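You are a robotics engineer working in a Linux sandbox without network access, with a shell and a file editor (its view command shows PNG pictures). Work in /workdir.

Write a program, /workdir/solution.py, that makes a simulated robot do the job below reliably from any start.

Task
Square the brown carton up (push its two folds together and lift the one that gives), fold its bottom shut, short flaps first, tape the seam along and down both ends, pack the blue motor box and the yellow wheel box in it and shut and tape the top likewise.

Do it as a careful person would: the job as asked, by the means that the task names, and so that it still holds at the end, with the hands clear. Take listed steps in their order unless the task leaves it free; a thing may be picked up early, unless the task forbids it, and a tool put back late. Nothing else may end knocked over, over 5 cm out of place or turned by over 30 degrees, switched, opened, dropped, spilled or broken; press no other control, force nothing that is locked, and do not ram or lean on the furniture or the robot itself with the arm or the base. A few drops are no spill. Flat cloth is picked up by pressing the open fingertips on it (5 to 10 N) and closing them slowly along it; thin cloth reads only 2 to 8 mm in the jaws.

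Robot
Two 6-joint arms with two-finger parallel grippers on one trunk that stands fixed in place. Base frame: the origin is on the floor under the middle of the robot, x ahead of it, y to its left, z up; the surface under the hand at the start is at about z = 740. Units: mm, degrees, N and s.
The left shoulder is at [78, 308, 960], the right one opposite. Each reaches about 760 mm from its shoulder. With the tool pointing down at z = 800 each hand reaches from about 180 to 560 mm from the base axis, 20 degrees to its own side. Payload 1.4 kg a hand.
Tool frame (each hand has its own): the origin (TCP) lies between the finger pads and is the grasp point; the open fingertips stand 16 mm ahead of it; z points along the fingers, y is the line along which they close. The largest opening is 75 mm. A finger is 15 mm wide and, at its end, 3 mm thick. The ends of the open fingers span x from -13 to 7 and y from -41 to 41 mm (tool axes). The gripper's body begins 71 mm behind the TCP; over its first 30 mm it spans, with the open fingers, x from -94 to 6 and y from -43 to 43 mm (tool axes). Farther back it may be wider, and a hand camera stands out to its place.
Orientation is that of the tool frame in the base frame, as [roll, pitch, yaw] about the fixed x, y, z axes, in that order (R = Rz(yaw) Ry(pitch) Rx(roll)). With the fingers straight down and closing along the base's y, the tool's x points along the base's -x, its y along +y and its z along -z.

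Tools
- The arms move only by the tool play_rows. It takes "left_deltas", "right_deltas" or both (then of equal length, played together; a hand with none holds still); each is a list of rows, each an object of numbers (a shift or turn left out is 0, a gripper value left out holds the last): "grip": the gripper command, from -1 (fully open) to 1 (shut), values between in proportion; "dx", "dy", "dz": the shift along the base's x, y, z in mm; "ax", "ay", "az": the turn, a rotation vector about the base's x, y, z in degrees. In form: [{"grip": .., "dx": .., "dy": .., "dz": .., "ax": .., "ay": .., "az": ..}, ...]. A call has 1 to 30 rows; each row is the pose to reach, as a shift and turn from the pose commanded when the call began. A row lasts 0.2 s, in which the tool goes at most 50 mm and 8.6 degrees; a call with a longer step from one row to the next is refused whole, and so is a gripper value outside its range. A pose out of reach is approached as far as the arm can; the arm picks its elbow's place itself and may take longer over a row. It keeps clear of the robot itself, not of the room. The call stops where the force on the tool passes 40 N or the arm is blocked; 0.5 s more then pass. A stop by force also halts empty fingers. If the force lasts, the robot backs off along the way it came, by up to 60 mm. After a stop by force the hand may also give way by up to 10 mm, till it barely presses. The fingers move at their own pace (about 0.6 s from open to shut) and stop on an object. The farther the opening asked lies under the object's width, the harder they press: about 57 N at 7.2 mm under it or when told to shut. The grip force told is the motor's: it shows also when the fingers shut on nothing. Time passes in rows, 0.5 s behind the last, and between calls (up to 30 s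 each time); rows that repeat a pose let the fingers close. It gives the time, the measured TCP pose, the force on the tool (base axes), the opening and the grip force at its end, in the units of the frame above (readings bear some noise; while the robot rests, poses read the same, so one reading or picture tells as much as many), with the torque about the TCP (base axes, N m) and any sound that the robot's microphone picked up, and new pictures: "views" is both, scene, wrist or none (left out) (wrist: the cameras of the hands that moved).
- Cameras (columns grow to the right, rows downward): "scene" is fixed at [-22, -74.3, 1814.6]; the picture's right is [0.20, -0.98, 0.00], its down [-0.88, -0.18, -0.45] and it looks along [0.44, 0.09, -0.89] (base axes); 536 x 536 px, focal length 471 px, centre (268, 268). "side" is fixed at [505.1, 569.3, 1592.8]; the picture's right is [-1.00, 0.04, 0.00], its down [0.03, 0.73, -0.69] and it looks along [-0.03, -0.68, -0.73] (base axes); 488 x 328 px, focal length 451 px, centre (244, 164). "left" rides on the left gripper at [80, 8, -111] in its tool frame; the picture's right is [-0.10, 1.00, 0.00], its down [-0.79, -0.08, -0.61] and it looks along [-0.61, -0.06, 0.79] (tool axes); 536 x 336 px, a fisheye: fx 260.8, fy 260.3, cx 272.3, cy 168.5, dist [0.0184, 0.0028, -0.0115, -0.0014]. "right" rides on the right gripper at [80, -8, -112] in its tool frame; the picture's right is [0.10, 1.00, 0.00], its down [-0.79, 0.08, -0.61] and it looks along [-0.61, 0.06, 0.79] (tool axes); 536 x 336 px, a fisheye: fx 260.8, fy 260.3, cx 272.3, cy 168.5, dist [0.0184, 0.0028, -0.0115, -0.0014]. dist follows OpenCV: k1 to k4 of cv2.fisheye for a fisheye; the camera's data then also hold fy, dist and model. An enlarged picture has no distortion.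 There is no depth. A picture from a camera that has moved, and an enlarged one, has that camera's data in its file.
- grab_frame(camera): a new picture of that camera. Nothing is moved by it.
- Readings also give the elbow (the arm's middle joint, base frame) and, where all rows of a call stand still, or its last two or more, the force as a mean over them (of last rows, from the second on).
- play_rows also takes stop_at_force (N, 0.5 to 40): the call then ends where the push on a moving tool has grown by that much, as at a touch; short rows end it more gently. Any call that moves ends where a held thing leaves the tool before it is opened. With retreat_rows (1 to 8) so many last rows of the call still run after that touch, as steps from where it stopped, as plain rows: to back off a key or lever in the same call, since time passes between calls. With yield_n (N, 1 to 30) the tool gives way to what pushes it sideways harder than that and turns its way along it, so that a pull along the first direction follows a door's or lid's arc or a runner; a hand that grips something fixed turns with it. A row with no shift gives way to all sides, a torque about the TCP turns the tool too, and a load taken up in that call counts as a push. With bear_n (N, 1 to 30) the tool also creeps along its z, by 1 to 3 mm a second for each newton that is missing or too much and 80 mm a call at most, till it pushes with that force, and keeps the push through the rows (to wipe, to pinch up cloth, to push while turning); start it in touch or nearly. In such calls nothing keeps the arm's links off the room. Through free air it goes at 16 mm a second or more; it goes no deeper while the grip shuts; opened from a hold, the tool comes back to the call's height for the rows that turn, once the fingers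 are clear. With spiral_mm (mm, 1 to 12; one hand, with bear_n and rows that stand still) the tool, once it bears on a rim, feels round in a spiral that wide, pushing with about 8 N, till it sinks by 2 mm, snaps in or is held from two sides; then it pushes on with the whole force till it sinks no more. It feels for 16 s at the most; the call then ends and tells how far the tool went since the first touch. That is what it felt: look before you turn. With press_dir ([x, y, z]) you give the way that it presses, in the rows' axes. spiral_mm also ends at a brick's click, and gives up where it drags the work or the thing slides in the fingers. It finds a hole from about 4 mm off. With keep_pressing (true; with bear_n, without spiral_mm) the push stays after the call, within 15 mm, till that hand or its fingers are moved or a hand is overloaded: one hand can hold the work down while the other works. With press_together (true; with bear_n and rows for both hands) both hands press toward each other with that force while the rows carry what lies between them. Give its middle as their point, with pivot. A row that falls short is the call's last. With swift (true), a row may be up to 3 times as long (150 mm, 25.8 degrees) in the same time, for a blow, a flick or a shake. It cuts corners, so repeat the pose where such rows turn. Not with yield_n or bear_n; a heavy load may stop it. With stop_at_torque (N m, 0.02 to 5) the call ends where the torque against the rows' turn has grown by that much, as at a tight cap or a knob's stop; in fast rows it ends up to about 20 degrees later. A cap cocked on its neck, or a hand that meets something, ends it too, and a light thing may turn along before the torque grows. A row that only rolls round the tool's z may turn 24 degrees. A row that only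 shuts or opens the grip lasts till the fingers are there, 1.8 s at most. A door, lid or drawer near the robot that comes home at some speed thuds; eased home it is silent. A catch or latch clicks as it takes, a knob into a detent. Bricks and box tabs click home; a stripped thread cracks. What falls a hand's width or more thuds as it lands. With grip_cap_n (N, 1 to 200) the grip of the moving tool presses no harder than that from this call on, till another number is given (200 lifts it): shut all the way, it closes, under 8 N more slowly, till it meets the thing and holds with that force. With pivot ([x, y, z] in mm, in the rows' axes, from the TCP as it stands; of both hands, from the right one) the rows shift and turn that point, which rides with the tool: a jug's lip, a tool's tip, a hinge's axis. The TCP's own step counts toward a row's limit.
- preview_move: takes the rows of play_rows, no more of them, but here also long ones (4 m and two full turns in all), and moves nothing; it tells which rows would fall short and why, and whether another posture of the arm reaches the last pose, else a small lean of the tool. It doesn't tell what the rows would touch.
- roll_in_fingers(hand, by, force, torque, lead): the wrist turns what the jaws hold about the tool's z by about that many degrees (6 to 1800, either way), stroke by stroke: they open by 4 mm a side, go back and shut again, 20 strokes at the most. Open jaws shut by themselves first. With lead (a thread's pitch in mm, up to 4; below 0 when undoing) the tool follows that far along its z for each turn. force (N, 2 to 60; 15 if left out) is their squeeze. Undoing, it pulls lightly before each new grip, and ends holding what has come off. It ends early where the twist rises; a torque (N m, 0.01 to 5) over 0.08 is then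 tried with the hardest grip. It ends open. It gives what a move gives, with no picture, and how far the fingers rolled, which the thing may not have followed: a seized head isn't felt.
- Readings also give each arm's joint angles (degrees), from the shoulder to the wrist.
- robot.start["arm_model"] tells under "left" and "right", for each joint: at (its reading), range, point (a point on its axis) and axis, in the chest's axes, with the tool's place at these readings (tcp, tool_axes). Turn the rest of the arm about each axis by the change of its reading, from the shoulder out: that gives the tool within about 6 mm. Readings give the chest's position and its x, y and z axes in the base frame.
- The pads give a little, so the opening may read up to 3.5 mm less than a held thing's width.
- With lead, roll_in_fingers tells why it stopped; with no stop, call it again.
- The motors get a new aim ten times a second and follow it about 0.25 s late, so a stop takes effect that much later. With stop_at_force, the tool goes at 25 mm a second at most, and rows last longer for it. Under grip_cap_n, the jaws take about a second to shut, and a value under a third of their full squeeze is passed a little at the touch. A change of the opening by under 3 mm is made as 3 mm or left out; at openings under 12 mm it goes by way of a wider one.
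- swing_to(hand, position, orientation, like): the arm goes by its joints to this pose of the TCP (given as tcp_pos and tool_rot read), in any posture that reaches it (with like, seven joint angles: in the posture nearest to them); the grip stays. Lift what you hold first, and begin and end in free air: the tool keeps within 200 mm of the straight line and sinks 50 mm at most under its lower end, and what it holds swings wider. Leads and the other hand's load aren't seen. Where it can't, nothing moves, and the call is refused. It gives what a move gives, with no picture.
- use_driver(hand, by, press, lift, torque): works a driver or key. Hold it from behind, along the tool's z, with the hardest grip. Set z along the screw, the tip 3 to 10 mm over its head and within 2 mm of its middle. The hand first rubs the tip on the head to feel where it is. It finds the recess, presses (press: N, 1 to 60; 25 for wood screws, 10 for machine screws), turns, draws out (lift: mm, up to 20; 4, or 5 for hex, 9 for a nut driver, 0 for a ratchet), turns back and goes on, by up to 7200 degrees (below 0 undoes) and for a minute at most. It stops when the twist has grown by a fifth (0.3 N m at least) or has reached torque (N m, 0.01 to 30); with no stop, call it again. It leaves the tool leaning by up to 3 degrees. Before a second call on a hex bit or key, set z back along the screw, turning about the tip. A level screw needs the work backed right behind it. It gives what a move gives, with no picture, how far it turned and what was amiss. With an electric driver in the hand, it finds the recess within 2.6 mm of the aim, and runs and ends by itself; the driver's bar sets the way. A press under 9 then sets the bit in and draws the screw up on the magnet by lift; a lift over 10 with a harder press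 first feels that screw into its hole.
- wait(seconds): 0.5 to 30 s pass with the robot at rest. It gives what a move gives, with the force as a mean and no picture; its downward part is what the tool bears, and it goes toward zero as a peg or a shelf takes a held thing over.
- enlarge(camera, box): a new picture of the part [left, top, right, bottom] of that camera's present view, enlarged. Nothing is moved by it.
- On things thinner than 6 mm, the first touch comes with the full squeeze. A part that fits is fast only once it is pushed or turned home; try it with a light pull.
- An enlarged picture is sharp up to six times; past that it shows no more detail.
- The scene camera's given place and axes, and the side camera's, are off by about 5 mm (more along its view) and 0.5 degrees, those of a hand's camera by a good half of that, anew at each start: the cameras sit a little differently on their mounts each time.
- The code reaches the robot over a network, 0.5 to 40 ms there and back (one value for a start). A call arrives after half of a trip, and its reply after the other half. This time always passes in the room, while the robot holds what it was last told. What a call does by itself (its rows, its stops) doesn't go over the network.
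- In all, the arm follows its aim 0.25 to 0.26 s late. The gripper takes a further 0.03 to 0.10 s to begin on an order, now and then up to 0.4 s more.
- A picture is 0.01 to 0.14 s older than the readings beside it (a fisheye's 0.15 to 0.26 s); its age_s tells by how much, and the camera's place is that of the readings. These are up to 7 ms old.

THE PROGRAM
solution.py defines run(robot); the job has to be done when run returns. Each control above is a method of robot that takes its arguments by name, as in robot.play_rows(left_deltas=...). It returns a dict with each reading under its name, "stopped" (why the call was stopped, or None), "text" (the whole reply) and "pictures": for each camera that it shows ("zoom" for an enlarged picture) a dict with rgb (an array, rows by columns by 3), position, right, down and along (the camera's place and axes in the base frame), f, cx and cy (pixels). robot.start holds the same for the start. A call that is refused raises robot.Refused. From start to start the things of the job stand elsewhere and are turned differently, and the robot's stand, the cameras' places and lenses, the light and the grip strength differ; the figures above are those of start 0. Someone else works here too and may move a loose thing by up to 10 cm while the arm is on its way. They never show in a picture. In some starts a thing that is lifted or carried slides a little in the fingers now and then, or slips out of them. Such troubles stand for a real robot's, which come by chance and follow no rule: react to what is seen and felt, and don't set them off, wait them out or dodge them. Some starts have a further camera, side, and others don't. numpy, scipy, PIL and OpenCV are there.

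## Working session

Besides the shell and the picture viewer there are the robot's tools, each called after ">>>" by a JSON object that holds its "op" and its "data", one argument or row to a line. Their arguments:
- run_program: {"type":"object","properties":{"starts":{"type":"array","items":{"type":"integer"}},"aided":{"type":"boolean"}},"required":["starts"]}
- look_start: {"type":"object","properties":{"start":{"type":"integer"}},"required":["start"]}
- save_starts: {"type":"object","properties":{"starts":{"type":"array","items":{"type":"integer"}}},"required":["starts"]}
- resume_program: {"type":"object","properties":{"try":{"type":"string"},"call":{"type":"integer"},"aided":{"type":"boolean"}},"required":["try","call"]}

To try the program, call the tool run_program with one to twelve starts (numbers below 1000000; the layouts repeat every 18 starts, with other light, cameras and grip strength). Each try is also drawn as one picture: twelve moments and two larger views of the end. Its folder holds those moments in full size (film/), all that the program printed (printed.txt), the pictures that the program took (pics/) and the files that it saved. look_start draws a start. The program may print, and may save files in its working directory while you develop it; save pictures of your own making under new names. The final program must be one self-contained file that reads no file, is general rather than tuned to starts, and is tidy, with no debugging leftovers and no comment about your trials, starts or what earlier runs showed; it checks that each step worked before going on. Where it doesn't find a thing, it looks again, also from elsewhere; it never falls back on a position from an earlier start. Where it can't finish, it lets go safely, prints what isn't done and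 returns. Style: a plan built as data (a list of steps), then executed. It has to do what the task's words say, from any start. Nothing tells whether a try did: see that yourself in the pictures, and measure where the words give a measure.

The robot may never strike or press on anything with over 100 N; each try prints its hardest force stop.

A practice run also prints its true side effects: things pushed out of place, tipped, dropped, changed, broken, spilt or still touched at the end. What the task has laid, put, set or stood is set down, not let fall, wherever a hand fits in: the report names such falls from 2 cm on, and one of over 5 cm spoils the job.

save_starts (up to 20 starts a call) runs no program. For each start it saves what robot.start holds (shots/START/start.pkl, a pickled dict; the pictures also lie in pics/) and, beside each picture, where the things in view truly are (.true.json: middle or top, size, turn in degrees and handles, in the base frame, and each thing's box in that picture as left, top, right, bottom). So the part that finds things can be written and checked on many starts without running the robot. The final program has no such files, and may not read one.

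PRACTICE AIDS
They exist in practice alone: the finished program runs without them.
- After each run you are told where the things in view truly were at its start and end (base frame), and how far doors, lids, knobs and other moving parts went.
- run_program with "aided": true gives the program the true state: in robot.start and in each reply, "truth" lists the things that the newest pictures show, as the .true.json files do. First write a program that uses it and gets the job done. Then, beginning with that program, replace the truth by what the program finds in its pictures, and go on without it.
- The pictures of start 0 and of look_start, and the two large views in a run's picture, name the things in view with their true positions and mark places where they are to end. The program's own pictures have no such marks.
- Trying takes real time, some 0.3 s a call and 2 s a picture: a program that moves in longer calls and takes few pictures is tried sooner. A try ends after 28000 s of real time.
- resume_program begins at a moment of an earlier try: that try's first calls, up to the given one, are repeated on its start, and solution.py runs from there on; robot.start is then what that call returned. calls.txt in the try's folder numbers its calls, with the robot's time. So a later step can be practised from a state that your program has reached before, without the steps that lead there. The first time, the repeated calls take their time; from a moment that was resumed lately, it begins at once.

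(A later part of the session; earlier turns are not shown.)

```bash
cd /workdir && cat src/60_strokes.py
```

```text
# ------------------------------------------------------------------------------------------ strokes
# Each function plans one manipulation for the things as they stand, and moves nothing.

def leaning(hand, at, z):
    """A tool orientation with the camera turned towards the arm's mount, or down."""
    return axes(z, unit((MOUNT[hand] - at) * FLAT) - 0.8 * UP)


def outward(hand, at):
    return unit((at - MOUNT[hand]) * FLAT)


def square_yaw(at):
    """The yaw at which the two ends of the carton are equally well within reach."""
    return bearing(outward('left', at) + outward('right', at)) + 88


def squarely(at, end):
    return Carton(at, square_yaw(at), end)


def total(strokes):
    return sum(stroke.cost for stroke in strokes.values())


def tightest(strokes):
    return min(stroke.margin for stroke in strokes.values())


def between(start, goal):
    """The poses of a thing on its way over the table."""
    count = 2 + int(max(abs(goal.yaw - start.yaw) / 15, size(goal.centre - start.centre) / 60))
    return [start._replace(centre=start.centre * (1 - u) + goal.centre * u, yaw=start.yaw * (1 - u) + goal.yaw * u)
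            for u in np.linspace(0, 1, count)]


def grasp_stroke(room, box, grip):
    """The open jaws come down over a box, and rise with it. Played backwards it sets the box down."""
    tcp, R = grip.pose(box)
    return aim(grip.hand, [Station(tcp - R[:, 2] * back + UP * rise, R, width=WIDEST, solids=box.bulk())
                           for back, rise in ((45, 40), (30, 8), (0, 0), (0, 15), (0, 75))], room, 0 * UP)


def nudge_stroke(room, box, hand):
    """Shut finger tips push a far box at one end of its near side, which turns its length towards the arm.
    Gives the stroke and the box as it then lies."""
    skew = wrap(box.yaw - bearing(box.centre - MOUNT[hand]), 180)
    box = box._replace(yaw=bearing(box.centre - MOUNT[hand]) + skew)
    way, pivot = np.sign(skew), box.centre - 24 * box.along
    poses = [box._replace(centre=pivot + 24 * heading(yaw), yaw=yaw)
             for yaw in box.yaw - np.linspace(0, np.clip(skew, -35, 35), 4)]
    stations = []
    for pose, gap, rise in ((box, 40, 50), (box, 15, 0), *((pose, 0, 0) for pose in poses), (poses[-1], 25, 40)):
        at = pose.at(box.lengths[0] / 2 - 12, -way * (box.lengths[1] / 2 + 4 + gap), 24 + rise)
        R = leaning(hand, at, mix(-UP, outward(hand, at), 45))
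        stations.append(Station(at, R, way * pose.across * (gap == 0), 0, pose.bulk()))
    return aim(hand, stations, room, lean=(30, 30, 110)), poses[-1]


def pack_stroke(room, carton, box, grip, first):
    """Sets a box down beside the carton's middle line; the first one is then pushed to the wall."""
    opening = box.lengths[1] + 10
    moves = [(12 if first else -14, rise, opening) for rise in (205, 150, 100, 50, 10, -2)]
    if first:
        moves += [(12, 36, opening), (-26, 36, 0), (-26, 10, 0), (28, 10, 0), (15, 40, 0)]
    moves += [(0 if first else -14, rise, moves[-1][2]) for rise in (100, 185)]
    strokes = []
    for flip in (0, 180):
        tcp, R = grip.pose(box._replace(centre=carton.centre + 14 * carton.along, yaw=carton.yaw + flip))
        strokes.append(aim(grip.hand, [
            Station(tcp + carton.across * side + UP * (2 * CARD + rise), R, width=width, solids=carton.shaft(),
                    loose=np.interp(rise, (50, 205), (0, 1))) for side, rise, width in moves],
            room, 0 * UP, lean=(28, 28, 0), drift=0, rounds=4))
    return min(strokes, key=lambda stroke: stroke.cost)


def press_stroke(room, hand, poses, spot, rounds):
    """Shut finger tips press on a spot of the flat carton and take it along through its poses."""
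    points = [pose.at(*spot, pose.thickness(spot[0])) for pose in poses]
    moves = [(points[0] + 50 * UP, 0 * UP), (points[0] + 12 * UP, 0 * UP), (points[0], -6 * UP)] \
        + [(point, 3 * unit(point - last) - 6 * UP) for last, point in zip(points, points[1:])] \
        + [(points[-1] + 50 * UP, 0 * UP)]
    return aim(hand, [Station(at, leaning(hand, at, -UP), push) for at, push in moves], room, vec(2, 0, 16),
               lean=(14, 14, 110), rounds=rounds)


def slide_strokes(room, flat, goal):
    """Two hands, well apart, shift and turn the flat carton; where only one reaches it, that one shifts it."""
    spots = [(along, across) for along in (-115, -50, 20, 85) for across in (-100, -35, 35, 100)]

    def options(poses):
        return {hand: [(press_stroke(room, hand, poses, spot, 3), vec(*spot)) for spot in spots
                       if max(radius(hand, pose.at(*spot)) for pose in poses) < 600] for hand in SIDE}

    poses = between(flat, goal)
    found = options(poses)
    pairs = sorted(((left.cost + right.cost + 0.01 * over(220, size(a - b)), k, j)
                    for k, (left, a) in enumerate(found['left']) for j, (right, b) in enumerate(found['right'])
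                    if size(a - b) > 140))
    for _, k, j in pairs[:6]:
        strokes = {hand: press_stroke(room, hand, poses, found[hand][i][1], 8) for hand, i in zip(SIDE, (k, j))}
        if tightest(strokes) > 2 and apart(strokes) > 15:
            return strokes
    poses = between(flat, flat._replace(centre=goal.centre))
    singles = [(stroke.cost + 0.002 * dot(spot, spot), hand, spot) for hand, found in options(poses).items()
               for stroke, spot in found]
    if not singles:
        raise Trouble('the flat carton is out of reach')
    _, hand, spot = min(singles, key=lambda single: single[0])
    return {hand: press_stroke(room, hand, poses, spot, 8)}


def anvil_stroke(room, flat, force=22):
    """The shut left fingers stand on the table and stop the left fold."""
    R = axes(mix(-UP, -flat.along, 35), -flat.across)
    moves = [(25, 60, 0, 0), (16, 22, 0, 0), (14, 3, 0, 10), (14, 3, 0.4 * force, 12), (14, 3, 0.75 * force, 13),
             (14, 3, 0.75 * force, 13), (14, 3, 0.75 * force, 13), (14, 3, 2, 8), (35, 12, 0, 0), (100, 70, 0, 0)]
    return aim('left', [Station(flat.at(HALF_LONG + gap, 0, rise), R, -push * flat.along - down * UP)
                        for gap, rise, push, down in moves], room, vec(2, 0, 14), lean=(0, 45, 20), drift=0, rounds=6)


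PAD_EDGE = vec(2, -WIDEST / 2, 16)
# Angle of the short walls, how far the finger is inside the arc of the fold, force along the arc.
RAISING = [(32, 0, 4), (48, 0, 3), (64, 3, 2.5), (78, 8, 2), (90, 15, 2), (102, 22, 2), (113, 28, 1.5), (124, 30, 1.5),
           (134, 30, 2)]


def raise_stroke(room, sleeve, force=22):
    """The edge of the right hand's outer pad pushes the right fold, lifts it and carries it over. If the fold
    is off the table already, the stroke takes it up where it is."""
    R = axes(mix(-UP, sleeve.along, 22), -sleeve.across)
    fold = sleeve.corner(-1, 1)
    moves = [(35, 60, 0, 0), (30, 20, 0, 0), (25, -8, 0, 0)]
    if sleeve.angle < 5:
        fold = fold * FLAT + TABLE * UP
        moves = [(25, 60, 0, 0), (14, 20, 0, 0), (14, 0, 0, 5), (14, 11, 0, 0), (0, 16, force / 2, 0), (0, 23, force, 0),
                 (-1, 42, force, force / 14), (-8, 76, force, force / 6)]
    stations = [Station(fold - gap * sleeve.along + rise * UP, R, push * sleeve.along - down * UP, WIDEST)
                for gap, rise, push, down in moves]
    stations += [Station(sleeve._replace(angle=angle).corner(-1, 1) - inside * UP, R, push * sleeve.along, WIDEST)
                 for angle, inside, push in RAISING if angle >= sleeve.angle]
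    stations += [Station(sleeve._replace(angle=angle).corner(-1, 1) + rise * UP - gap * sleeve.along, R, width=WIDEST)
                 for angle, gap, rise in ((110, 5, -20), (92, 15, 0), (90, 30, 40))]
    return aim('right', stations, room, PAD_EDGE, lean=(0, 30, 12), drift=1, rounds=6)


def push_stroke(room, hand, poses, wall, offset):
    """Shut finger tips push the standing carton through its poses. The wall is given by the angle from the
    carton's long axis to the way of the push, and the offset counts to the right of the wall's middle."""
    def station(pose, gap=0, rise=0):
        inward, half = heading(pose.yaw + wall), HALF_WIDE if wall % 180 else HALF_LONG
        at = pose.centre + offset * np.cross(inward, UP) - (half + CARD + 3 + gap) * inward \
            + UP * (TABLE + pose.push_height + rise)
        return Station(at, leaning(hand, at, inward + 0.7 * outward(hand, at) - UP), 0.5 * inward, 0, pose.solids())

    moves = [(poses[0], 45, 30), (poses[0], 20), *((pose,) for pose in poses), (poses[-1], 20), (poses[-1], 45, 30)]
    return aim(hand, [station(*move) for move in moves], room, lean=(50, 50, 110))


def couple_strokes(room, carton, goal):
    """Two hands push on opposite walls, off their middles, and so turn the carton."""
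    way, poses = np.sign(goal.yaw - carton.yaw), between(carton, goal)
    return min(({hand: push_stroke(room, hand, poses, wall + 90 * side, way * offset) for hand, side in SIDE.items()}
                for wall, offset in ((90, 60), (90 - 90 * way, 92)) if (wall + 90) % 360 in carton.faces), key=total)


def shoved(carton, goal):
    """The wall on which a push brings the carton nearest to a goal, and the carton after that push."""
    gain, wall = max((dot(goal.centre - carton.centre, heading(carton.yaw + wall)), wall) for wall in carton.faces)
    return wall, carton._replace(centre=carton.centre + gain * heading(carton.yaw + wall))


def shove_strokes(room, carton, goal):
    """One hand pushes on the middle of a wall, which shifts the carton towards its goal."""
    wall, goal = shoved(carton, goal)
    return min(({hand: push_stroke(room, hand, between(carton, goal), wall, 0)} for hand in SIDE), key=total)


def pinch_strokes(room, way, force, width):
    """Both hands press on the carton's end walls, take it along a way and let go. Shut fingers hold it like
    an axle; open ones touch each wall at two points, and so hold the carton rigidly and keep it square."""
    first, last = way[0], way[-1]
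    moves = [(first, 40, 45, 0), (first, 0, 18, 0), (first, 0, 0, 0), *((pinch, 0, 0, force) for pinch in way),
             (last, 0, 0, 0), (last, 0, 20, 0), (last, 30, 50, 0)]

    def station(side, facing, pinch, rise, gap, push):
        out, axis = side * heading(pinch.yaw), mix(heading(pinch.yaw + 90), UP, pinch.roll)
        normal = turn(axis * pinch.skew) @ out
        return Station(pinch.at + rise * UP + HALF_LONG * out + (CARD + 2 + gap) * normal,
                       axes(-normal, facing * axis if width else heading(pinch.yaw + 90)), -push * out, width,
                       spin=-side * pinch.spin)

    def stroke(hand, facing):
        return aim(hand, [station(SIDE[hand], facing, *move) for move in moves], room,
                   lean=(0, 16, 0) if width else (16, 16, 120), drift=vec(1, 1, not last.spin), rounds=4 if width else 14)

    return {hand: min((stroke(hand, facing) for facing in ((1, -1) if width else (1,))), key=lambda stroke: stroke.cost)
            for hand in SIDE}


def carry_strokes(room, carton, goal):
    """Held between the hands, the carton slides to its goal and comes square."""
    poses = between(carton, goal)
    return pinch_strokes(room, [carton.pinch] + [pose.squared.pinch for pose in poses[1:]], 5, 60 * carton.limp)


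def stand_strokes(room, sleeve, goal):
    """The hands lift the lying carton and roll it so that its bottom end is up."""
    first = sleeve.pinch._replace(at=sleeve.pinch.at - 30 * sleeve.across)
    way = [Pinch((first.at * (1 - share) + goal.at() * share) * FLAT + (TABLE + height) * UP,
                 sleeve.yaw * (1 - share) + goal.yaw * share, roll)
           for share, height, roll in ((0, 101, 0), (0.1, 157, 22), (0.4, 193, 45), (0.7, 200, 68), (1, 188, 90), (1, 164, 90))]
    return pinch_strokes(room, [first, *way], 4.5, 60)


def flip_strokes(room, carton, goal):
    """Held under its middle, the standing carton swings right round. The wrists spin along as far as they can,
    since the friction of the finger tips would else brake it."""
    start, end = carton.at(0, -15, 96), goal.at(0, 10, 95)
    for swing in (175, 130, 80, 0):
        way = [Pinch(at + rise * UP, yaw, 90, 0, share * swing) for at, yaw, rise, share in (
            (start, carton.yaw, 0, 0), (start, carton.yaw, 21, 0.28), (start, carton.yaw, 64, 0.85),
            (end, goal.yaw, 65, 1), (end, goal.yaw, 0, 1))]
        strokes = pinch_strokes(room, way, 4.5, 0)
        if tightest(strokes) > 4:
            break
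    return strokes


# Angle of the flap, distance from the hinge, gap, force, tilt of the tool.
SHORT_FOLD = [(0, 125, 25, 0, 25), (0, 68, 14, 0, 25), (0, 68, 0, 0, 25), (15, 68, 0, 2.5, 25), (30, 68, 0, 2.5, 25),
              (45, 66, 0, 2.5, 25), (60, 62, 0, 2.5, 25), (75, 58, 0, 3, 25), (90, 52, 0, 3, 25),
              (107, 48, 0, 4, 20), (125, 48, 0, 5, 10), (140, 48, 0, 6, 5), (152, 48, 0, 6, 0)]
SHORT_LEAVE = [(107, 48, 0, 0, 20), (70, 55, 0, 0, 25), (25, 115, 0, 0, 25)]


def short_strokes(room, carton):
    """The edge of one pad folds each short flap in, and on past level so that it stays there.
    At the top the boxes lie under the left one, which therefore stops sooner."""
    strokes = {}
    for hand, side in SIDE.items():
        hinge, inward = carton.hinge('short', side)
        stations = []
        for k, (angle, reach, gap, force, tilt) in enumerate(SHORT_FOLD + SHORT_LEAVE):
            if carton.end == 'top' and hand == 'left' and angle > 115:
                angle, force, tilt = 115, 5, 15
            normal = mix(UP, inward, angle + 90)
            at = hinge + reach * mix(UP, inward, angle) - (CARD + gap) * normal - 18 * carton.sideways
            pitch = np.interp(at[2] - carton.rim, (0, 70), (0, 15))
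            R = axes(mix(mix(-UP, inward, tilt), carton.sideways, pitch), -carton.sideways)
            shape = carton._replace(short=angle if k < len(SHORT_FOLD) else max(angle, 85))
            stations.append(Station(at, R, force * normal, 40, shape.solids()))
        strokes[hand] = aim(hand, stations, room, vec(0, 20 * side, 16), lean=(14, 25, 25))
    return strokes


LONG_FOLD = [(0, 70, 55, 0), (0, 64, 20, 0), (0, 64, 0, 0), (8, 65, 0, 4), (20, 67, 0, 4.5), (33, 68, 0, 4.5),
             (46, 66, 0, 4.5), (60, 63, 0, 4.5), (75, 60, 0, 4.5), (91, 55, 0, 6), (91, 55, 0, 15)]
LONG_LEAVE = [(60, 60, 0, 0), (35, 80, 0, 0), (10, 100, 30, 0)]


def long_stroke(room, carton, hand, shift=0):
    """Shut finger tips fold a long flap in, and keep to their own side of the seam."""
    between = block(carton.centre + UP * (carton.rim + 330), carton.yaw, 500, 10, 500)
    hinge, inward = carton.hinge('long', SIDE[hand])
    stations = []
    for k, (angle, reach, gap, force) in enumerate(LONG_FOLD + LONG_LEAVE):
        normal = mix(UP, inward, angle + 90)
        at = hinge + reach * mix(UP, inward, angle) - (CARD + 3 + gap) * normal + shift * carton.along
        shape = carton._replace(short=90, long=angle if k < len(LONG_FOLD) else max(angle, 53))
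        stations.append(Station(at, leaning(hand, at, inward + 0.5 * outward(hand, at) - UP), force * normal, 0,
                                shape.solids() + [between]))
    return aim(hand, stations, room, lean=(35, 35, 110))


def hold_stroke(room, carton):
    """One left finger keeps its short flap down near the hinge, while the other one braces the carton
    against the push of the right hand."""
    hinge, inward = carton.hinge('short', 1)
    at = hinge + 26 * inward + (HALF_WIDE + CARD) * carton.across + UP * CARD
    moves = [(110, 70, 18, 0, 0), (35, 20, 18, 0, 0), (18, 0, 15, 0, 0), (-2, 0, 15, 8, 0)] \
        + [(-2, 0, min(gap, 15), 8, force * cos(angle)) for angle, _, gap, force in LONG_FOLD[1:]]
    return aim('left', [Station(at + UP * rise - inward * back + carton.across * gap, axes(mix(-UP, inward, 45), -UP),
                                -down * UP - brace * carton.across, 50) for rise, back, gap, down, brace in moves],
               room, vec(7, 25, 16), lean=(0, 15, 0), drift=0, rounds=4)


def steady_strokes(room, carton):
    """The left hand holds the long flaps down for taping: first with a finger on each flap, then,
    once the tape holds the far half, with shut fingers beside the seam."""
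    def stations(moves, across, swing, pitch, width):
        R = axes(mix(-UP, -mix(carton.along, carton.across, swing), pitch), -UP)
        return [Station(carton.lid + s * carton.along + across * carton.across + rise * UP, R, -force * UP, width)
                for s, rise, force in moves]

    point = vec(7, 0, 16)
    return (aim('left', stations([(30, 90, 0), (30, 40, 2), (30, 0, 5), (30, 0, 18), (30, 0, 3), (35, 25, 0)],
                                 0, 0, 55, WIDEST), room, point, lean=(0, 8, 0), drift=0, rounds=4),
            aim('left', stations([(30, 25, 0), (10, 0, 2), (10, 0, 18), (10, 0, 0), (20, 60, 0)],
                                 68, 45, 65, 0), room, point, lean=(12, 12, 15), drift=0, rounds=5))


# The roller's way: place along the seam, height over the lid, direction of the surface (0 far wall,
# 90 lid, 180 near wall), force, attitude of the gun, pull, distance of the roller's axle.
TAPE_FAR = [(-160, -30, 0, 0, 358, 0, 12), (-144, -60, 0, 0, 360, 0, 12), (-124, -60, 0, 0, 360, 0, 12),
            (-124, -60, 0, 4.5, 361, 0, 12), (-124, -8, 0, 4.5, 359, 1, 12)] \
    + [(-116, -8, k, 5 + k / 45, 358 - k / 11, 1, 20) for k in range(15, 91, 15)] \
    + [(-70, 0, 90, 7, 346, 1, 12), (-25, 0, 90, 7, 343, 1, 12)]
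TAPE_NEAR = [(40, 0, 90, 7, 328, 1, 12), (105, 0, 90, 7, 312, 1, 12), (116, 0, 90, 4, 309, 1, 12),
             (138, 0, 90, 4, 306, 1, 12), (124, -16, 180, 0, 305, 1, 12), (124, -16, 180, 4.5, 304, 1, 12),
             (124, -62, 180, 4.5, 303, 1, 12)]
TAPE_CUT = [(124, -62, 180, 5, 322, 0, 12), (124, -62, 180, 5, 336, 0, 12), (124, -62, 180, 0, 330, 0, 12),
            (135, -62, 180, 0, 320, 0, 12), (158, -55, 180, 0, 322, 0, 12), (165, 20, 180, 0, 324, 0, 12)]


def tape_stroke(room, carton, hold):
    """The gun rolls the tape up the far wall, along the seam and down the near wall, and tilts to cut."""
    along, axle = carton.along, -carton.across
    stations = []
    for s, z, surface, force, attitude, pull, radius in TAPE_FAR + TAPE_NEAR + TAPE_CUT:
        normal, head = mix(-along, UP, surface), mix(-UP, along, attitude)
        R = np.column_stack([head, np.cross(axle, head), axle]) @ hold.tool
        stations.append(Station(carton.lid + s * along + z * UP + radius * normal, R,
                                pull * mix(UP, along, surface) - force * normal, GUN_WIDTH))
    return aim('right', stations, room, hold.in_hand(ROLLER), load=hold.load, weight=hold.weight)


def gun_stroke(room, gun, hold, held=False):
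    """The right hand comes down on the gun's handle, or rises from it with the gun."""
    R = turn(UP * gun.yaw) @ hold.tool
    return aim('right', [Station(gun.place(hold.grip) + UP * rise, R, width=45) for rise in (70, 12, 0)], room, 0 * UP,
               weight=hold.weight if held else None)


def drag_stroke(room, gun, goal):
    """The right hand takes the lying gun by the boss of its roll and drags it to another place."""
    path = between(gun, goal)
    moves = [(gun, 70, 50), (gun, 18, 50), (gun, -4, 50)] + [(pose, 1, BOSS_WIDTH) for pose in path] + [(goal, 70, 50)]
    midway = path[len(path) // 2]
    facing = bearing(MOUNT['right'] - midway.place(HUB)) - midway.yaw
    return aim('right', [Station(pose.place(HUB) * FLAT + UP * (BOSS + rise), axes(-UP, heading(facing + pose.yaw)),
                                 width=width) for pose, rise, width in moves],
               room, 0 * UP, lean=(0, 15, 110), drift=0, rounds=8)
```

```bash
cd /workdir && cat src/50_things.py
```

```text
# ------------------------------------------------------------------------------------------- things

HALF_LONG, HALF_WIDE, CARD, FLAP = 120.0, 85.0, 4.0, 86.0     # inside, to the hinges
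WALL = 94.0                                                    # between a short wall's two hinges
RIM = {'bottom': TABLE + FLAP + CARD - 1 + WALL, 'top': TABLE + CARD + 1 + WALL}


# A hold on the carton's two end walls: the middle between the hands, the carton's yaw, how far it is rolled
# up from lying, its skew, and how far the tools are spun.
Pinch = namedtuple('Pinch', 'at yaw roll skew spin', defaults=(0, 0))


class Placed:
    """A thing with a centre on the floor plan and a yaw, which is the way of its long axis."""

    @property
    def along(self):
        return heading(self.yaw)

    @property
    def across(self):
        return heading(self.yaw - 90)

    def at(self, along=0.0, across=0.0, height=0.0):
        return self.centre + along * self.along + across * self.across + (TABLE + height) * UP

    def parts(self):
        """The thing's shape as it is seen, as lists of points with convex outlines."""
        return [corners(solid) for solid in self.bulk()]


class Sleeve(namedtuple('Sleeve', 'centre yaw angle'), Placed):
    """The carton lying on a long wall, whose middle is the centre. Its long axis points to the left;
    the short walls stand at an angle, 2 when it is flat and 90 when it is square."""
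    BREADTH = 2 * FLAP + WALL + 2 * CARD
    paint = 'card'
    faces, push_height, limp = (0, 180), 40, True

    @property
    def skew(self):
        return min(self.angle - 90, 0)

    @property
    def squared(self):
        return self._replace(angle=90)

    @property
    def pinch(self):
        return Pinch((self.corner(1, 0) + self.corner(-1, 1)) / 2, self.yaw, 0, self.skew)

    def shapes(self):
        return [self._replace(angle=angle) for angle in (2, 15, 30, 45, 60, 76, 92, 104)] if self.angle > 5 else [self]

    @staticmethod
    def thickness(along):
        """How high the flat carton is at a place on its long axis."""
        return np.interp(along, (-290, -50, 120), (14, 14, 8))

    def corner(self, end, raised):
        """A crease: end is 1 for the left one and -1 for the right one."""
        return self.at(end * HALF_LONG, 0, CARD) + raised * 2 * HALF_WIDE * mix(-self.along, UP, self.angle)

    def parts(self):
        if self.angle < 5:
            return [corners(block(self.at(-HALF_WIDE, 0, CARD), self.yaw, 2 * (HALF_LONG + HALF_WIDE), self.BREADTH, 8))]
        return [np.array([self.corner(end, raised) + end * CARD * self.along + (2 * raised - 1) * CARD * UP
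                          + side * self.BREADTH / 2 * self.across
                          for end in (1, -1) for raised in (0, 1) for side in (1, -1)])]

    def bulk(self):
        lean, height = 2 * HALF_WIDE * cos(self.angle), 2 * HALF_WIDE * sin(self.angle) + 2 * CARD
        return [block(self.at(-lean / 2, 0, height / 2), self.yaw,
                      2 * (HALF_LONG + CARD) + abs(lean), self.BREADTH, height)]

    solids = bulk


class Carton(namedtuple('Carton', 'centre yaw end short long skew', defaults=(0.0, 0.0, 0.0)), Placed):
    """The squared carton, standing with its bottom or top end up. Its long axis points to the left;
    short and long are the angles of the upper flaps, and skew is how far the short walls are off square."""
    paint = 'card'
    faces = (0, 90, 180, 270)

    @property
    def rim(self):
        return RIM[self.end]

    @property
    def push_height(self):
        return self.rim - TABLE - 25

    @property
    def limp(self):
        """Whether nothing keeps the walls square yet."""
        return self.end == 'bottom' and self.short < 50

    @property
    def squared(self):
        return self._replace(skew=0)

    @property
    def pinch(self):
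        return Pinch(self.centre + UP * (self.rim - (10 if self.end == 'top' else 35)), self.yaw, 90, self.skew)

    def shapes(self):
        return [self._replace(skew=skew) for skew in range(-30, 19, 6)] if self.limp else [self]

    @property
    def sideways(self):
        return heading(self.yaw + self.skew - 90)

    @property
    def lid(self):
        return self.centre + UP * (self.rim + 2 * CARD)

    def hinge(self, kind, side):
        """Middle of an upper flap's hinge, and the level direction in which the flap folds."""
        if kind == 'short':
            return self.centre + side * HALF_LONG * self.along + self.rim * UP, -side * heading(self.yaw + self.skew)
        return self.centre + side * HALF_WIDE * self.sideways + (self.rim + CARD) * UP, -side * self.across

    def flap(self, kind, side, angle):
        hinge, inward = self.hinge(kind, side)
        R = axes(mix(UP, inward, angle), mix(UP, inward, angle + 90))
        breadth = 2 * (HALF_WIDE if kind == 'short' else HALF_LONG) - 6
        return Solid(hinge + R @ vec(-CARD / 2, 0, FLAP / 2), R, vec(CARD, breadth, FLAP) / 2)

    def flaps(self):
        return {(kind, side): self.flap(kind, side, getattr(self, kind)) for kind in ('short', 'long') for side in (1, -1)}

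    def solids(self):
        walls = []
        for kind, side in self.flaps():
            hinge, inward = self.hinge(kind, side)
            drop = hinge[2] - TABLE
            walls.append(Solid(hinge - inward * CARD / 2 - UP * drop / 2, axes(UP, inward),
                               vec(CARD / 2, (HALF_WIDE if kind == 'short' else HALF_LONG) + CARD, drop / 2)))
        return walls + list(self.flaps().values())

    def body(self):
        return np.array([self.at(end * (HALF_LONG + CARD), 0, height) + side * (HALF_WIDE + CARD) * self.sideways
                         for end in (1, -1) for side in (1, -1) for height in (0, self.rim + CARD - TABLE)])

    def parts(self):
        return [self.body(), *map(corners, self.flaps().values())]

    def shaft(self):
        """The open carton as a well with thick sides."""
        height = self.rim + CARD + FLAP - TABLE
        return [block(hinge * FLAT - inward * 50 + UP * (TABLE + height / 2), bearing(inward), 100, 400, height)
                for kind in ('short', 'long') for hinge, inward in (self.hinge(kind, side) for side in (1, -1))]

    def bulk(self):
        height = self.rim + 2 * CARD + FLAP * max(cos(self.long), cos(self.short), 0) - TABLE
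        return [block(self.centre + UP * (TABLE + height / 2), self.yaw,
                      2 * (HALF_LONG + CARD), 2 * (HALF_WIDE + CARD), height)]


class Box(namedtuple('Box', 'centre yaw lengths paint'), Placed):
    def bulk(self):
        return [block(self.at(0, 0, self.lengths[2] / 2), self.yaw, *self.lengths)]


BOXES = {'blue motor box': Box(0 * UP, 0, (85.0, 52.0, 48.0), 'blue'),
         'yellow wheel box': Box(0 * UP, 0, (75.0, 50.0, 40.0), 'yellow')}


class Grip(namedtuple('Grip', 'hand flip pitch offset twist roll', defaults=(0, 0))):
    """A hold across a box's width: the tool is pitched about the jaws' line, shifted along the box,
    and, where nothing else reaches, twisted or rolled a little."""

    @property
    def cost(self):
        return 0.004 * self.pitch ** 2 + 0.02 * self.offset ** 2 + 0.15 * self.twist ** 2 + 0.25 * self.roll ** 2

    def pose(self, box):
        R = turn(UP * (box.yaw + self.flip + self.twist)) @ turn(vec(self.roll, 0, 0)) @ axes(-UP, vec(1, 0, 0))
        depth = np.interp(abs(self.pitch), (45, 63), (10, 4))
        return box.at(self.offset * cos(self.flip), 0, box.lengths[2] - depth), R @ turn(vec(0, self.pitch, 0))

    def load(self, box):
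        tcp, R = self.pose(box)
        return np.array([(*((box.at(s, 0, box.lengths[2] / 2) - tcp) @ R), 32) for s in (-20, 20)])


# The tape gun in its own frame: x from the handle to the head, z along the roll's axle.
GUN_HEIGHT = TABLE + 29
BOSS = TABLE + 69                                              # height of the TCP on the roll's boss
HUB, ROLLER, GUN_MASS = vec(36, 8.5, 0), vec(141.5, -50.5, 0), vec(25, 0, 0)
GUN_WEIGHT, GUN_WIDTH, BOSS_WIDTH = 4.0, 22.0, 27.0
GUN_PARTS = [corners(block(vec(-88, -17, -5), 0, 130, 19, 38)),
             HUB + 38 * heading(np.arange(0, 360, 20)) + 24 * UP]
GUN_BALLS = vec((-138, -17, -3, 19), (-105, -17, -3, 19), (-72, -17, -3, 19), (36, 8.5, 0, 56), (90, -25, 0, 34),
                (141.5, -50.5, -18, 12), (141.5, -50.5, 18, 12))


class Hold(namedtuple('Hold', 'place tilt cost')):
    """A hold on the gun's handle. Farther back and more tilted it is less firm, but keeps the hand higher."""

    @property
    def grip(self):
        return vec(self.place, -17, -3)

    @property
    def tool(self):
        return axes(mix(-UP, vec(1, 0, 0), self.tilt), vec(1, 0, 0))

    def in_hand(self, points):
        return (points - self.grip) @ self.tool

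    @property
    def load(self):
        return np.column_stack([self.in_hand(GUN_BALLS[:, :3]), GUN_BALLS[:, 3]])

    @property
    def weight(self):
        return self.in_hand(GUN_MASS), GUN_WEIGHT


HOLDS = Hold(-38, 15, 0), Hold(-60, 22, 20), Hold(-80, 29, 40)


class Gun(namedtuple('Gun', 'centre yaw')):
    """The tape gun, lying on its side. It is known by its red parts, the handle and the roll's hub."""
    paint = 'red'

    def place(self, point):
        return self.centre + UP * GUN_HEIGHT + point @ turn(-UP * self.yaw)

    def parts(self):
        return [self.place(part) for part in GUN_PARTS]

    def bulk(self):
        return [block(self.place(vec(*middle)), self.yaw, *lengths) for middle, lengths in (
            ((36, 8.5, -2), (104, 104, 54)), ((-88, -17, -5), (130, 24, 44)), ((115, -35, 0), (80, 56, 56)))]


class Board(namedtuple('Board', 'centre yaw'), Placed):
    """The leaflet on its stand, given by the middle of its foot."""
    LEAN = 30

    @property
    def normal(self):
        return mix(UP, self.across, self.LEAN - 90)

    def spot(self, right, up):
        return self.at(0, 0, 4) - right[..., None] * self.along + up[..., None] * mix(UP, self.across, self.LEAN)

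    def meets(self, eye, rays):
        hits = eye - self.at() + rays * dot(self.at() - eye, self.normal) / np.minimum(dot(rays, self.normal), -0.01)[..., None]
        return (np.abs(dot(hits, self.along)) < 210) & (np.abs(hits[..., 2] - 135) < 135)

    def bulk(self):
        R = axes(mix(UP, self.across, self.LEAN), self.across)
        return [Solid(self.at() + R @ vec(30, 0, 152), R, vec(32, 214, 158)),
                block(self.at(0, 140, 80), self.yaw, 428, 110, 160)]


class Bench(namedtuple('Bench', 'centre yaw board'), Placed):
    """The table, whose long axis points to the left, and what stands round it."""
    LENGTH, DEPTH = 1200.0, 600.0
    # From the table's middle, to the left and back: back wall, left wall, its shelf and brackets, cabinet.
    AROUND = (((-1500, 305, 0), (1500, 500, 2000)), ((630, -1500, 0), (900, 500, 2000)),
              ((515, -320, 1215), (700, 300, 2000)), ((580, -310, 1030), (700, 300, 1215)),
              ((-1200, -600, 0), (-790, 300, 2000)))

    def inset(self, points):
        """How far points lie behind the table's front edge."""
        return dot(points - self.centre, self.across) + self.DEPTH / 2

    def margin(self, points):
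        """How far points lie from the nearest edge of the table."""
        return np.minimum(self.DEPTH / 2 - np.abs(dot(points - self.centre, self.across)),
                          self.LENGTH / 2 - np.abs(dot(points - self.centre, self.along)))

    def bulk(self):
        return self.board.bulk() + [block(self.at(*(vec(*low) + high) / 2) - TABLE * UP, self.yaw, *(vec(*high) - low))
                                    for low, high in self.AROUND]
```

```bash
cd /workdir && cat src/30_plan.py src/40_hands.py && sed -n 1,117p src/20_arm.py
```

```text
# ---------------------------------------------------------------------------------- motion planning

# One station of a stroke: where the working point of the hand is, the tool's usual orientation there,
# the force with which it pushes, the jaws' opening, the shape that the work has by then, the share
# of the stroke's freedom to lean that applies there, and how far the leaning tool is spun about its z.
Station = namedtuple('Station', 'at R push width solids loose spin', defaults=(0 * UP, 0.0, (), 1.0, 0.0))
Stroke = namedtuple('Stroke', 'q at point widths margin cost')


def over(value, limit):
    return np.maximum(value - limit, 0) ** 2


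def shortfall(margin, wanted):
    return over(wanted, margin) + 12 * over(0, margin)


def aim(hand, stations, room, point=TIP, lean=(0, 0, 0), drift=1.0, loath=0.002, load=(), weight=None, rounds=10):
    """Joint commands for a stroke. The tool may depart from its usual orientation by up to lean about
    its own axes, so as to keep within the joints' ranges and clear of the room; drift is how much
    that departure may change along the stroke. Weight is (tool point, N) of what the hand carries."""
    at, usual, push = (np.array([station[k] for station in stations], float) for k in range(3))
    along = np.linspace(-1, 1, len(stations))[:, None] * drift
    lean = vec(*lean) * vec(*(station.loose for station in stations))[:, None]
    spin = vec(*(station.spin for station in stations))[:, None]

    def rate(choice):
        away = choice[:, None, :3] + choice[:, None, 3:] * along
        tilt = away[..., :2] / np.maximum(size(away[..., :2]), 1)[..., None]
        away = np.concatenate([tilt, np.clip(away[..., 2:], -1, 1)], -1) * lean
        R = usual @ turn(away * FLAT) @ turn((away + spin) * UP)
        q, stretch = joints(hand, at - R @ point, R)
        links = chain(hand, q)
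        told = q + give(links, at, push)
        if weight:
            told = told + give(links, links.tcp + links.R @ weight[0], UP * weight[1])
        free = np.minimum(np.minimum(slack(hand, q), slack(hand, told)), 0.6 * stretch)
        far, near = [], []
        for k, station in enumerate(stations):
            centres, radii = hull(Chain(*(part[:, k] for part in links)), station.width, load)
            above = centres[..., 2] - radii - TABLE + 24 * (radii < 11)
            far.append(np.minimum(distance(centres, room) - radii, above + 8).min(-1))
            near.append((distance(centres, station.solids) - radii).min(-1))
        far, near = np.stack(far, 1), np.stack(near, 1)
        cost = (shortfall(free, 12) + 0.5 * shortfall(0.6 * stretch, 12) + shortfall(far / 2, 12)
                + shortfall(near, 12) + loath * dot(away * vec(1, 1, 0.4), away)).mean(1) \
            + 0.002 * (np.diff(q, axis=1) ** 2).sum((1, 2))
        return told, np.minimum(free, np.minimum(far, near + 3)).min(1), cost

    choice = np.zeros(6)
    if lean.any():
        choice = search(lambda c: rate(c)[2], choice, vec(0.6, 0.6, 0.5, 0.2, 0.2, 0.15), rounds)
    told, margin, cost = rate(choice[None])
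    return Stroke(told[0], at, point, [station.width for station in stations], margin[0], cost[0])


def apart(strokes):
    """The least clearance between the arms while they play their strokes in step."""
    left, right = strokes['left'], strokes['right']
    balls = [hull(chain('left', q), width) for q, width in zip(left.q, left.widths)]
    return min((distance(centres, arm_solids('right', q, width)) - radii).min()
               for (centres, radii), q, width in zip(balls, right.q, right.widths))


def route(hand, start, goal, room, width, load=()):
    """A curve in joint space through free air, and its least clearance away from its ends."""
    t = np.linspace(0, 1, 31)[:, None]
    wanted = np.minimum(45, 8 + 300 * np.minimum(t, 1 - t))[:, 0]

    def rate(bulge):
        q = start + (goal - start) * t + 3 * t * (1 - t) * ((1 - t) * bulge[:, None, :6] + t * bulge[:, None, 6:])
        centres, radii = hull(chain(hand, q), width, load)
        clear = (np.minimum(distance(centres, room), centres[..., 2] - TABLE) - radii).min(-1)
        travel = size(np.diff(centres[:, :, 0], axis=1)).sum(1)
        cost = (shortfall(clear, wanted) + 10 * shortfall(slack(hand, q), 6)).mean(1) \
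            + 0.01 * travel + 0.001 * dot(bulge, bulge)
        return q, clear, cost

    bulge = np.zeros(12)
    if (rate(bulge[None])[1][0] < 0.8 * wanted).any():
        raised = [np.tile(vec(0, -25, 5, 0, 0, 0) * k, 2) for k in range(3)]
        bulge = search(lambda b: rate(b)[2], raised, 20, rounds=9, crowd=70, shrink=0.78)
    q, clear, _ = rate(bulge[None])
    return q[0], clear[0, 3:-3].min()


def framing(links, points):
    """How many degrees points lie, on the mean, outside the band of a hand's picture that its fingers leave free."""
    x, y, z = np.moveaxis((points - links.tcp[:, None]) @ links.R - EYE, -1, 0)
    return np.sqrt(over(np.abs(atan2(y, np.hypot(x, z))), 48) + over(np.abs(atan2(-x, z) - 16), 14)).mean(-1)


def clearance(hand, q, room):
    centres, radii = hull(chain(hand, q), WIDEST)
    return (np.minimum(distance(centres, room), centres[..., 2] - TABLE) - radii).min(-1)


def viewpoint(hand, usual, room, points, facing=UP, stay=0.02):
    """A posture near the usual one from which a hand's camera sees some points of a surface."""
    def cost(q):
        links = chain(hand, q)
        way = links.tcp + links.R @ EYE - points.mean(0)
        return 3 * framing(links, points) + shortfall(clearance(hand, q, room) / 3, 18) + shortfall(slack(hand, q), 10) \
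            + 300 * over(0.5, dot(unit(way), facing)) + 0.002 * over(260, size(way)) \
            + stay * size(links.tcp - chain(hand, usual).tcp) + 0.06 * size(q - usual)

    return search(cost, usual, vec(25, 20, 20, 30, 30, 60), rounds=14, crowd=150, shrink=0.8)


def varied_views(hand, start, room, board, count):
    """Postures, as unlike each other as can be, from which a hand's camera sees the leaflet."""
    q = np.random.default_rng(count).uniform(vec(-40, -40, 40, -70, 20, -100), vec(90, 70, 160, 78, 160, 100), (80000, 6))
    links = chain(hand, q)
    way = links.tcp + links.R @ EYE - board.spot(*vec(0, 150))
    q = q[(size(way) > 260) & (size(way) < 650) & (dot(unit(way), board.normal) > 0.45) & (links.tcp[:, 2] < 1120)
          & (links.R[:, 2, 2] < 0) & (dot(links.R @ vec(-0.28, 0, 0.96), -unit(way)) > 0.7)]
    q = q[np.argsort(framing(chain(hand, q), board.spot(vec(-150, 150, -150, 150), vec(70, 70, 230, 230))))[:1500]]
    q = q[clearance(hand, q, room) > 45][:300]
    chosen, gaps = [], np.full(len(q), np.inf)
    for _ in range(min(count, len(q))):
        chosen.append(q[gaps.argmax()])
        gaps = np.minimum(gaps, size((q - chosen[-1]) * vec(1.5, 1.5, 1, 1, 1, 0.6)))
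    tour = [start]
    while chosen:
        tour.append(chosen.pop(np.argmin(size(chosen - tour[-1]))))
    return tour[1:]


# -------------------------------------------------------------------------------------------- hands

class Trouble(Exception):
    """A step did not go as it should."""


class Hands:
    """Plays joint paths as rows, and keeps the readings and the commanded poses. These two are the motors'
    own; the methods take and give true angles and places."""

    def __init__(self, robot):
        self.robot = robot
        self.read = dict(robot.start)
        self.told = {hand: self.reading(hand) for hand in SIDE}
        self.heard = ''
        OFFSETS.update({hand: np.zeros(6) for hand in SIDE})

    def reading(self, hand):
        return (np.array(self.read[hand + '_tcp_pos'], float),
                Rotation.from_euler('xyz', self.read[hand + '_tool_rot'], degrees=True).as_matrix())

    def angles(self, hand):
        """Where the joints are."""
        return joints(hand, *self.reading(hand))[0] + OFFSETS[hand]

    def q(self, hand):
        """Where the joints are told to be."""
        return joints(hand, *self.told[hand])[0] + OFFSETS[hand]

    def place(self, hand, point):
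        links = chain(hand, self.angles(hand))
        return links.tcp + links.R @ point

    def lag(self, hand):
        return self.reading(hand)[0] - self.told[hand][0]

    def width(self, hand):
        return self.read[hand + '_width']

    def note(self, reply):
        self.read.update(reply)
        self.heard += ''.join(line for line in reply['text'].split('\n') if line.startswith('heard'))

    def wait(self, seconds):
        self.note(self.robot.wait(seconds=seconds))

    def send(self, rows, grip=None, **options):
        """Plays lists of tool poses, one pose a row."""
        for first in range(0, len(next(iter(rows.values()))), 30):
            call = {}
            for hand, poses in rows.items():
                tcp, R = self.told[hand]
                call[hand + '_deltas'] = [
                    dict(zip(('dx', 'dy', 'dz', 'ax', 'ay', 'az'), map(float, [*(p - tcp), *turn_between(R, Q)])),
                         **({} if grip is None else {'grip': float(grip)})) for p, Q in poses[first:first + 30]]
            reply = self.robot.play_rows(**call, **options)
            self.note(reply)
            if reply['stopped'] or 'out of reach' in reply['text']:
                print('   STOP', reply['stopped'], [l[:200] for l in reply['text'].split('\n') if 'reach' in l or 'measured' in l])  #dev
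                for hand in SIDE if 'measured one' in reply['text'] else rows:
                    self.told[hand] = self.reading(hand)
                raise Trouble(reply['stopped'] or 'a pose was out of reach')
            for hand, poses in rows.items():
                self.told[hand] = poses[first:first + 30][-1]

    def follow(self, paths, pace=10, rest=0):
        """Moves the hands in step through lists of joint angles, by at most pace mm a row."""
        goals = {hand: chain(hand, np.clip(np.reshape(path, (-1, 6)) - OFFSETS[hand], LOWEST + 0.5, HIGHEST - 0.5))
                 for hand, path in paths.items()}
        rows = {hand: [self.told[hand]] for hand in paths}
        for k in range(len(next(iter(goals.values())).tcp)):
            legs = {hand: (*rows[hand][-1], goal.tcp[k] - rows[hand][-1][0],
                           turn_between(rows[hand][-1][1], goal.R[k])) for hand, goal in goals.items()}
            count = math.ceil(max(max(size(shift) / pace, size(twist) / min(7, 2 + pace / 4), 1e-3)
                                  for _, _, shift, twist in legs.values()))
            for hand, (p, R, shift, twist) in legs.items():
                rows[hand] += [(p + shift * i / count, turn(twist * i / count) @ R) for i in range(1, count + 1)]
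        self.send({hand: poses[1:] + poses[-1:] * rest for hand, poses in rows.items()})

    def relax(self, hands):
        """Takes the push off hands, where they are."""
        self.follow({hand: self.angles(hand) for hand in hands}, 20, rest=1)

    def jaws(self, hands, width, **options):
        self.send({hand: [self.told[hand]] * 4 for hand in hands}, 1 - 2 * width / WIDEST, **options)


# ---------------------------------------------------------------------------------------- arm model

SIDE = {'left': 1.0, 'right': -1.0}
OTHER = {'left': 'right', 'right': 'left'}
MOUNT = {hand: vec(60, 300 * side, 960) for hand, side in SIDE.items()}
LOWEST, HIGHEST = vec(-148, -88, 22, -88, 2, -118), vec(173, 118, 175, 88, 178, 118)
OFFSETS = {}                                               # true joint angles less the read ones
SHOULDER, UPPER_ARM, FOREARM, CRANK, WRIST = 20.0, 264.0, 252.2, 13.76, 74.0
TOOL = vec(44.5, 0, 166.1)
STIFFNESS = vec(245, 240, 135, 17, 15, 10) * 1000 * D2R    # N mm for each degree
WIDEST = 75.0
TIP = vec(2, 0, 12)                                        # middle of the shut fingers' end
EYE = vec(80, 0, -111)                                     # the hand's camera
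TRUNK = [block(vec(25, 0, 865), 0, 270, 840, 64), block(vec(-60, 0, 1350), 0, 90, 90, 1000)] \
    + [block(mount - UP * 20, 0, 110, 110, 130) for mount in MOUNT.values()]

# The hand as balls (x, y, z, radius) in the tool frame; a finger's y counts from its pad.
FINGER = np.array([(x, y, z, r) for xs, y, z, r in (
    ((2, -8), 3, -6, 5), ((2, -12, -26), 4, -22, 6), ((0, -21, -42), 9, -41, 10),
    ((-5, -30, -55, -78), 15, -61, 15)) for x in xs], float)
PALM = np.array([(x, y, -83, 14) for x in (-7, -32, -57, -81) for y in (-31, 0, 31)] + [
    (-44.5, 0, -112, 31), (-44.5, 0, -140, 32),
    (10, 0, -115, 13), (35, 0, -117, 13), (60, 0, -120, 13), (87, 0, -123, 19)], float)
# The arm as balls: after which joint, how far towards the next one, radius.
LIMBS = ((1, 0.6, 45), (1, 1.0, 52), (2, 0.25, 42), (2, 0.5, 42), (2, 0.75, 42), (2, 1.0, 45),
         (3, 0.5, 42), (4, 0.0, 35), (4, 0.5, 34), (4, 1.0, 36))

Chain = namedtuple('Chain', 'tcp R origins axes')


def chain(hand, q):
    """Tool pose, joint origins and joint axes for joint angles."""
    side = SIDE[hand]
    q = np.moveaxis(np.asarray(q, float), -1, 0)
    out = heading(-side * q[0])
    across = np.cross(UP, out)
    pitch = q[1] + q[2] + q[3]
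    shoulder = MOUNT[hand] + SHOULDER * out
    elbow = shoulder + UPPER_ARM * mix(UP, out, q[1])
    wrist = elbow + FOREARM * mix(UP, out, q[1] + q[2] - CRANK)
    hub = wrist + WRIST * mix(UP, out, pitch)
    under = mix(UP, out, pitch + 90)
    z = mix(mix(UP, out, pitch), across, side * (q[4] - 90))
    x = mix(under, np.cross(z, under), -side * q[5])
    R = np.stack([x, np.cross(z, x), z], -1)
    motor = hub - 72 * under
    return Chain(hub + R @ TOOL, R, np.stack([MOUNT[hand] + 0 * out, shoulder, elbow, wrist, motor, hub], -2),
                 np.stack([-side * UP + 0 * out, across, across, across, -side * under, -side * z], -2))


def joints(hand, tcp, R):
    """Joint angles for a tool pose, and how much farther the arm could stretch."""
    side = SIDE[hand]
    hub = tcp - R @ TOOL - MOUNT[hand]
    out = unit(hub * FLAT)
    x, z = R[..., 0], R[..., 2]
    pitch = atan2(dot(z, out), z[..., 2]) % 360
    ahead = dot(hub, out) - SHOULDER - WRIST * sin(pitch)
    above = hub[..., 2] - WRIST * cos(pitch)
    span = np.hypot(ahead, above)
    bend = np.arccos(np.clip((span ** 2 - UPPER_ARM ** 2 - FOREARM ** 2) / (2 * UPPER_ARM * FOREARM), -1, 1)) / D2R
    lift = atan2(ahead, above) - atan2(FOREARM * sin(bend), UPPER_ARM + FOREARM * cos(bend))
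    swing = np.arcsin(np.clip(dot(z, np.cross(UP, out)), -1, 1)) / D2R
    under = mix(UP, out, pitch + 90)
    roll = atan2(dot(np.cross(under, x), z), dot(under, x))
    q = np.stack([-side * bearing(hub), lift, bend + CRANK, pitch - lift - bend - CRANK,
                  90 + side * swing, -side * roll], -1)
    return q, UPPER_ARM + FOREARM - span


def give(links, at, force):
    """How far the soft joints must be told beyond their angles to push with a force at a point."""
    return dot(np.cross(links.axes, at[..., None, :] - links.origins), force[..., None, :]) / STIFFNESS


def slack(hand, q):
    return np.minimum(q - OFFSETS[hand] - LOWEST, HIGHEST - q + OFFSETS[hand]).min(-1)


def hull(links, width, load=()):
    """Centres and radii of balls that cover the hand, what it holds and the arm."""
    fingers = [(FINGER + vec(0, width / 2, 0, 0)) * vec(1, sign, 1, 1) for sign in (1, -1)]
    balls = np.vstack(fingers + [PALM, np.reshape(load, (-1, 4))])
    centres = links.tcp[..., None, :] + balls[:, :3] @ np.swapaxes(links.R, -1, -2)
    o = links.origins
    limbs = np.stack([o[..., k, :] * (1 - u) + o[..., k + 1, :] * u for k, u, _ in LIMBS], -2)
    return np.concatenate([centres, limbs], -2), np.append(balls[:, 3], [r for _, _, r in LIMBS])


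def arm_solids(hand, q, width=WIDEST):
    """An arm as an obstacle for the other one."""
    links = chain(hand, q)
    parts = [Solid(links.tcp + links.R @ vec(*centre), links.R, vec(*half)) for centre, half in (
        ((-10, 0, -8), (20, width / 2 + 10, 24)), ((-42, 0, -62), (52, max(45, width / 2 + 30), 32)),
        ((-44, 0, -135), (32, 32, 45)), ((50, 0, -120), (55, 20, 20)))]
    for k in (1, 2, 3, 4):
        a, b = links.origins[k:k + 2]
        parts.append(Solid((a + b) / 2, axes(b - a, links.axes[3]), vec(38, 38, size(b - a) / 2 + 32)))
    return parts + [Solid(links.origins[2], parts[5].axes, vec(50, 50, 50))]


def arm_parts(hand, q, width):
    """An arm as it hides things in a picture."""
    links = chain(hand, q)
    finger = (FINGER[:, None, :3] + (FINGER[:, None, 3:] + 1) * np.vstack([np.eye(3), -np.eye(3)])).reshape(-1, 3)
    finger = np.vstack([finger, [(x, y, 17) for x in (-5, 8) for y in (-1, 4)]]) + vec(0, width / 2, 0)
    rail = corners(block(vec(-44, 0, -84), 0, 108, 96, 32))
    return [links.tcp + part @ links.R.T for part in (finger, finger * vec(1, -1, 1), rail)] \
        + [corners(solid._replace(half=solid.half + 8)) for solid in arm_solids(hand, q, width)[2:]]


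def moved(hand, q, by):
    """Joint angles for the same tool pose, shifted."""
    links = chain(hand, q)
    return joints(hand, links.tcp + by, links.R)[0]
```

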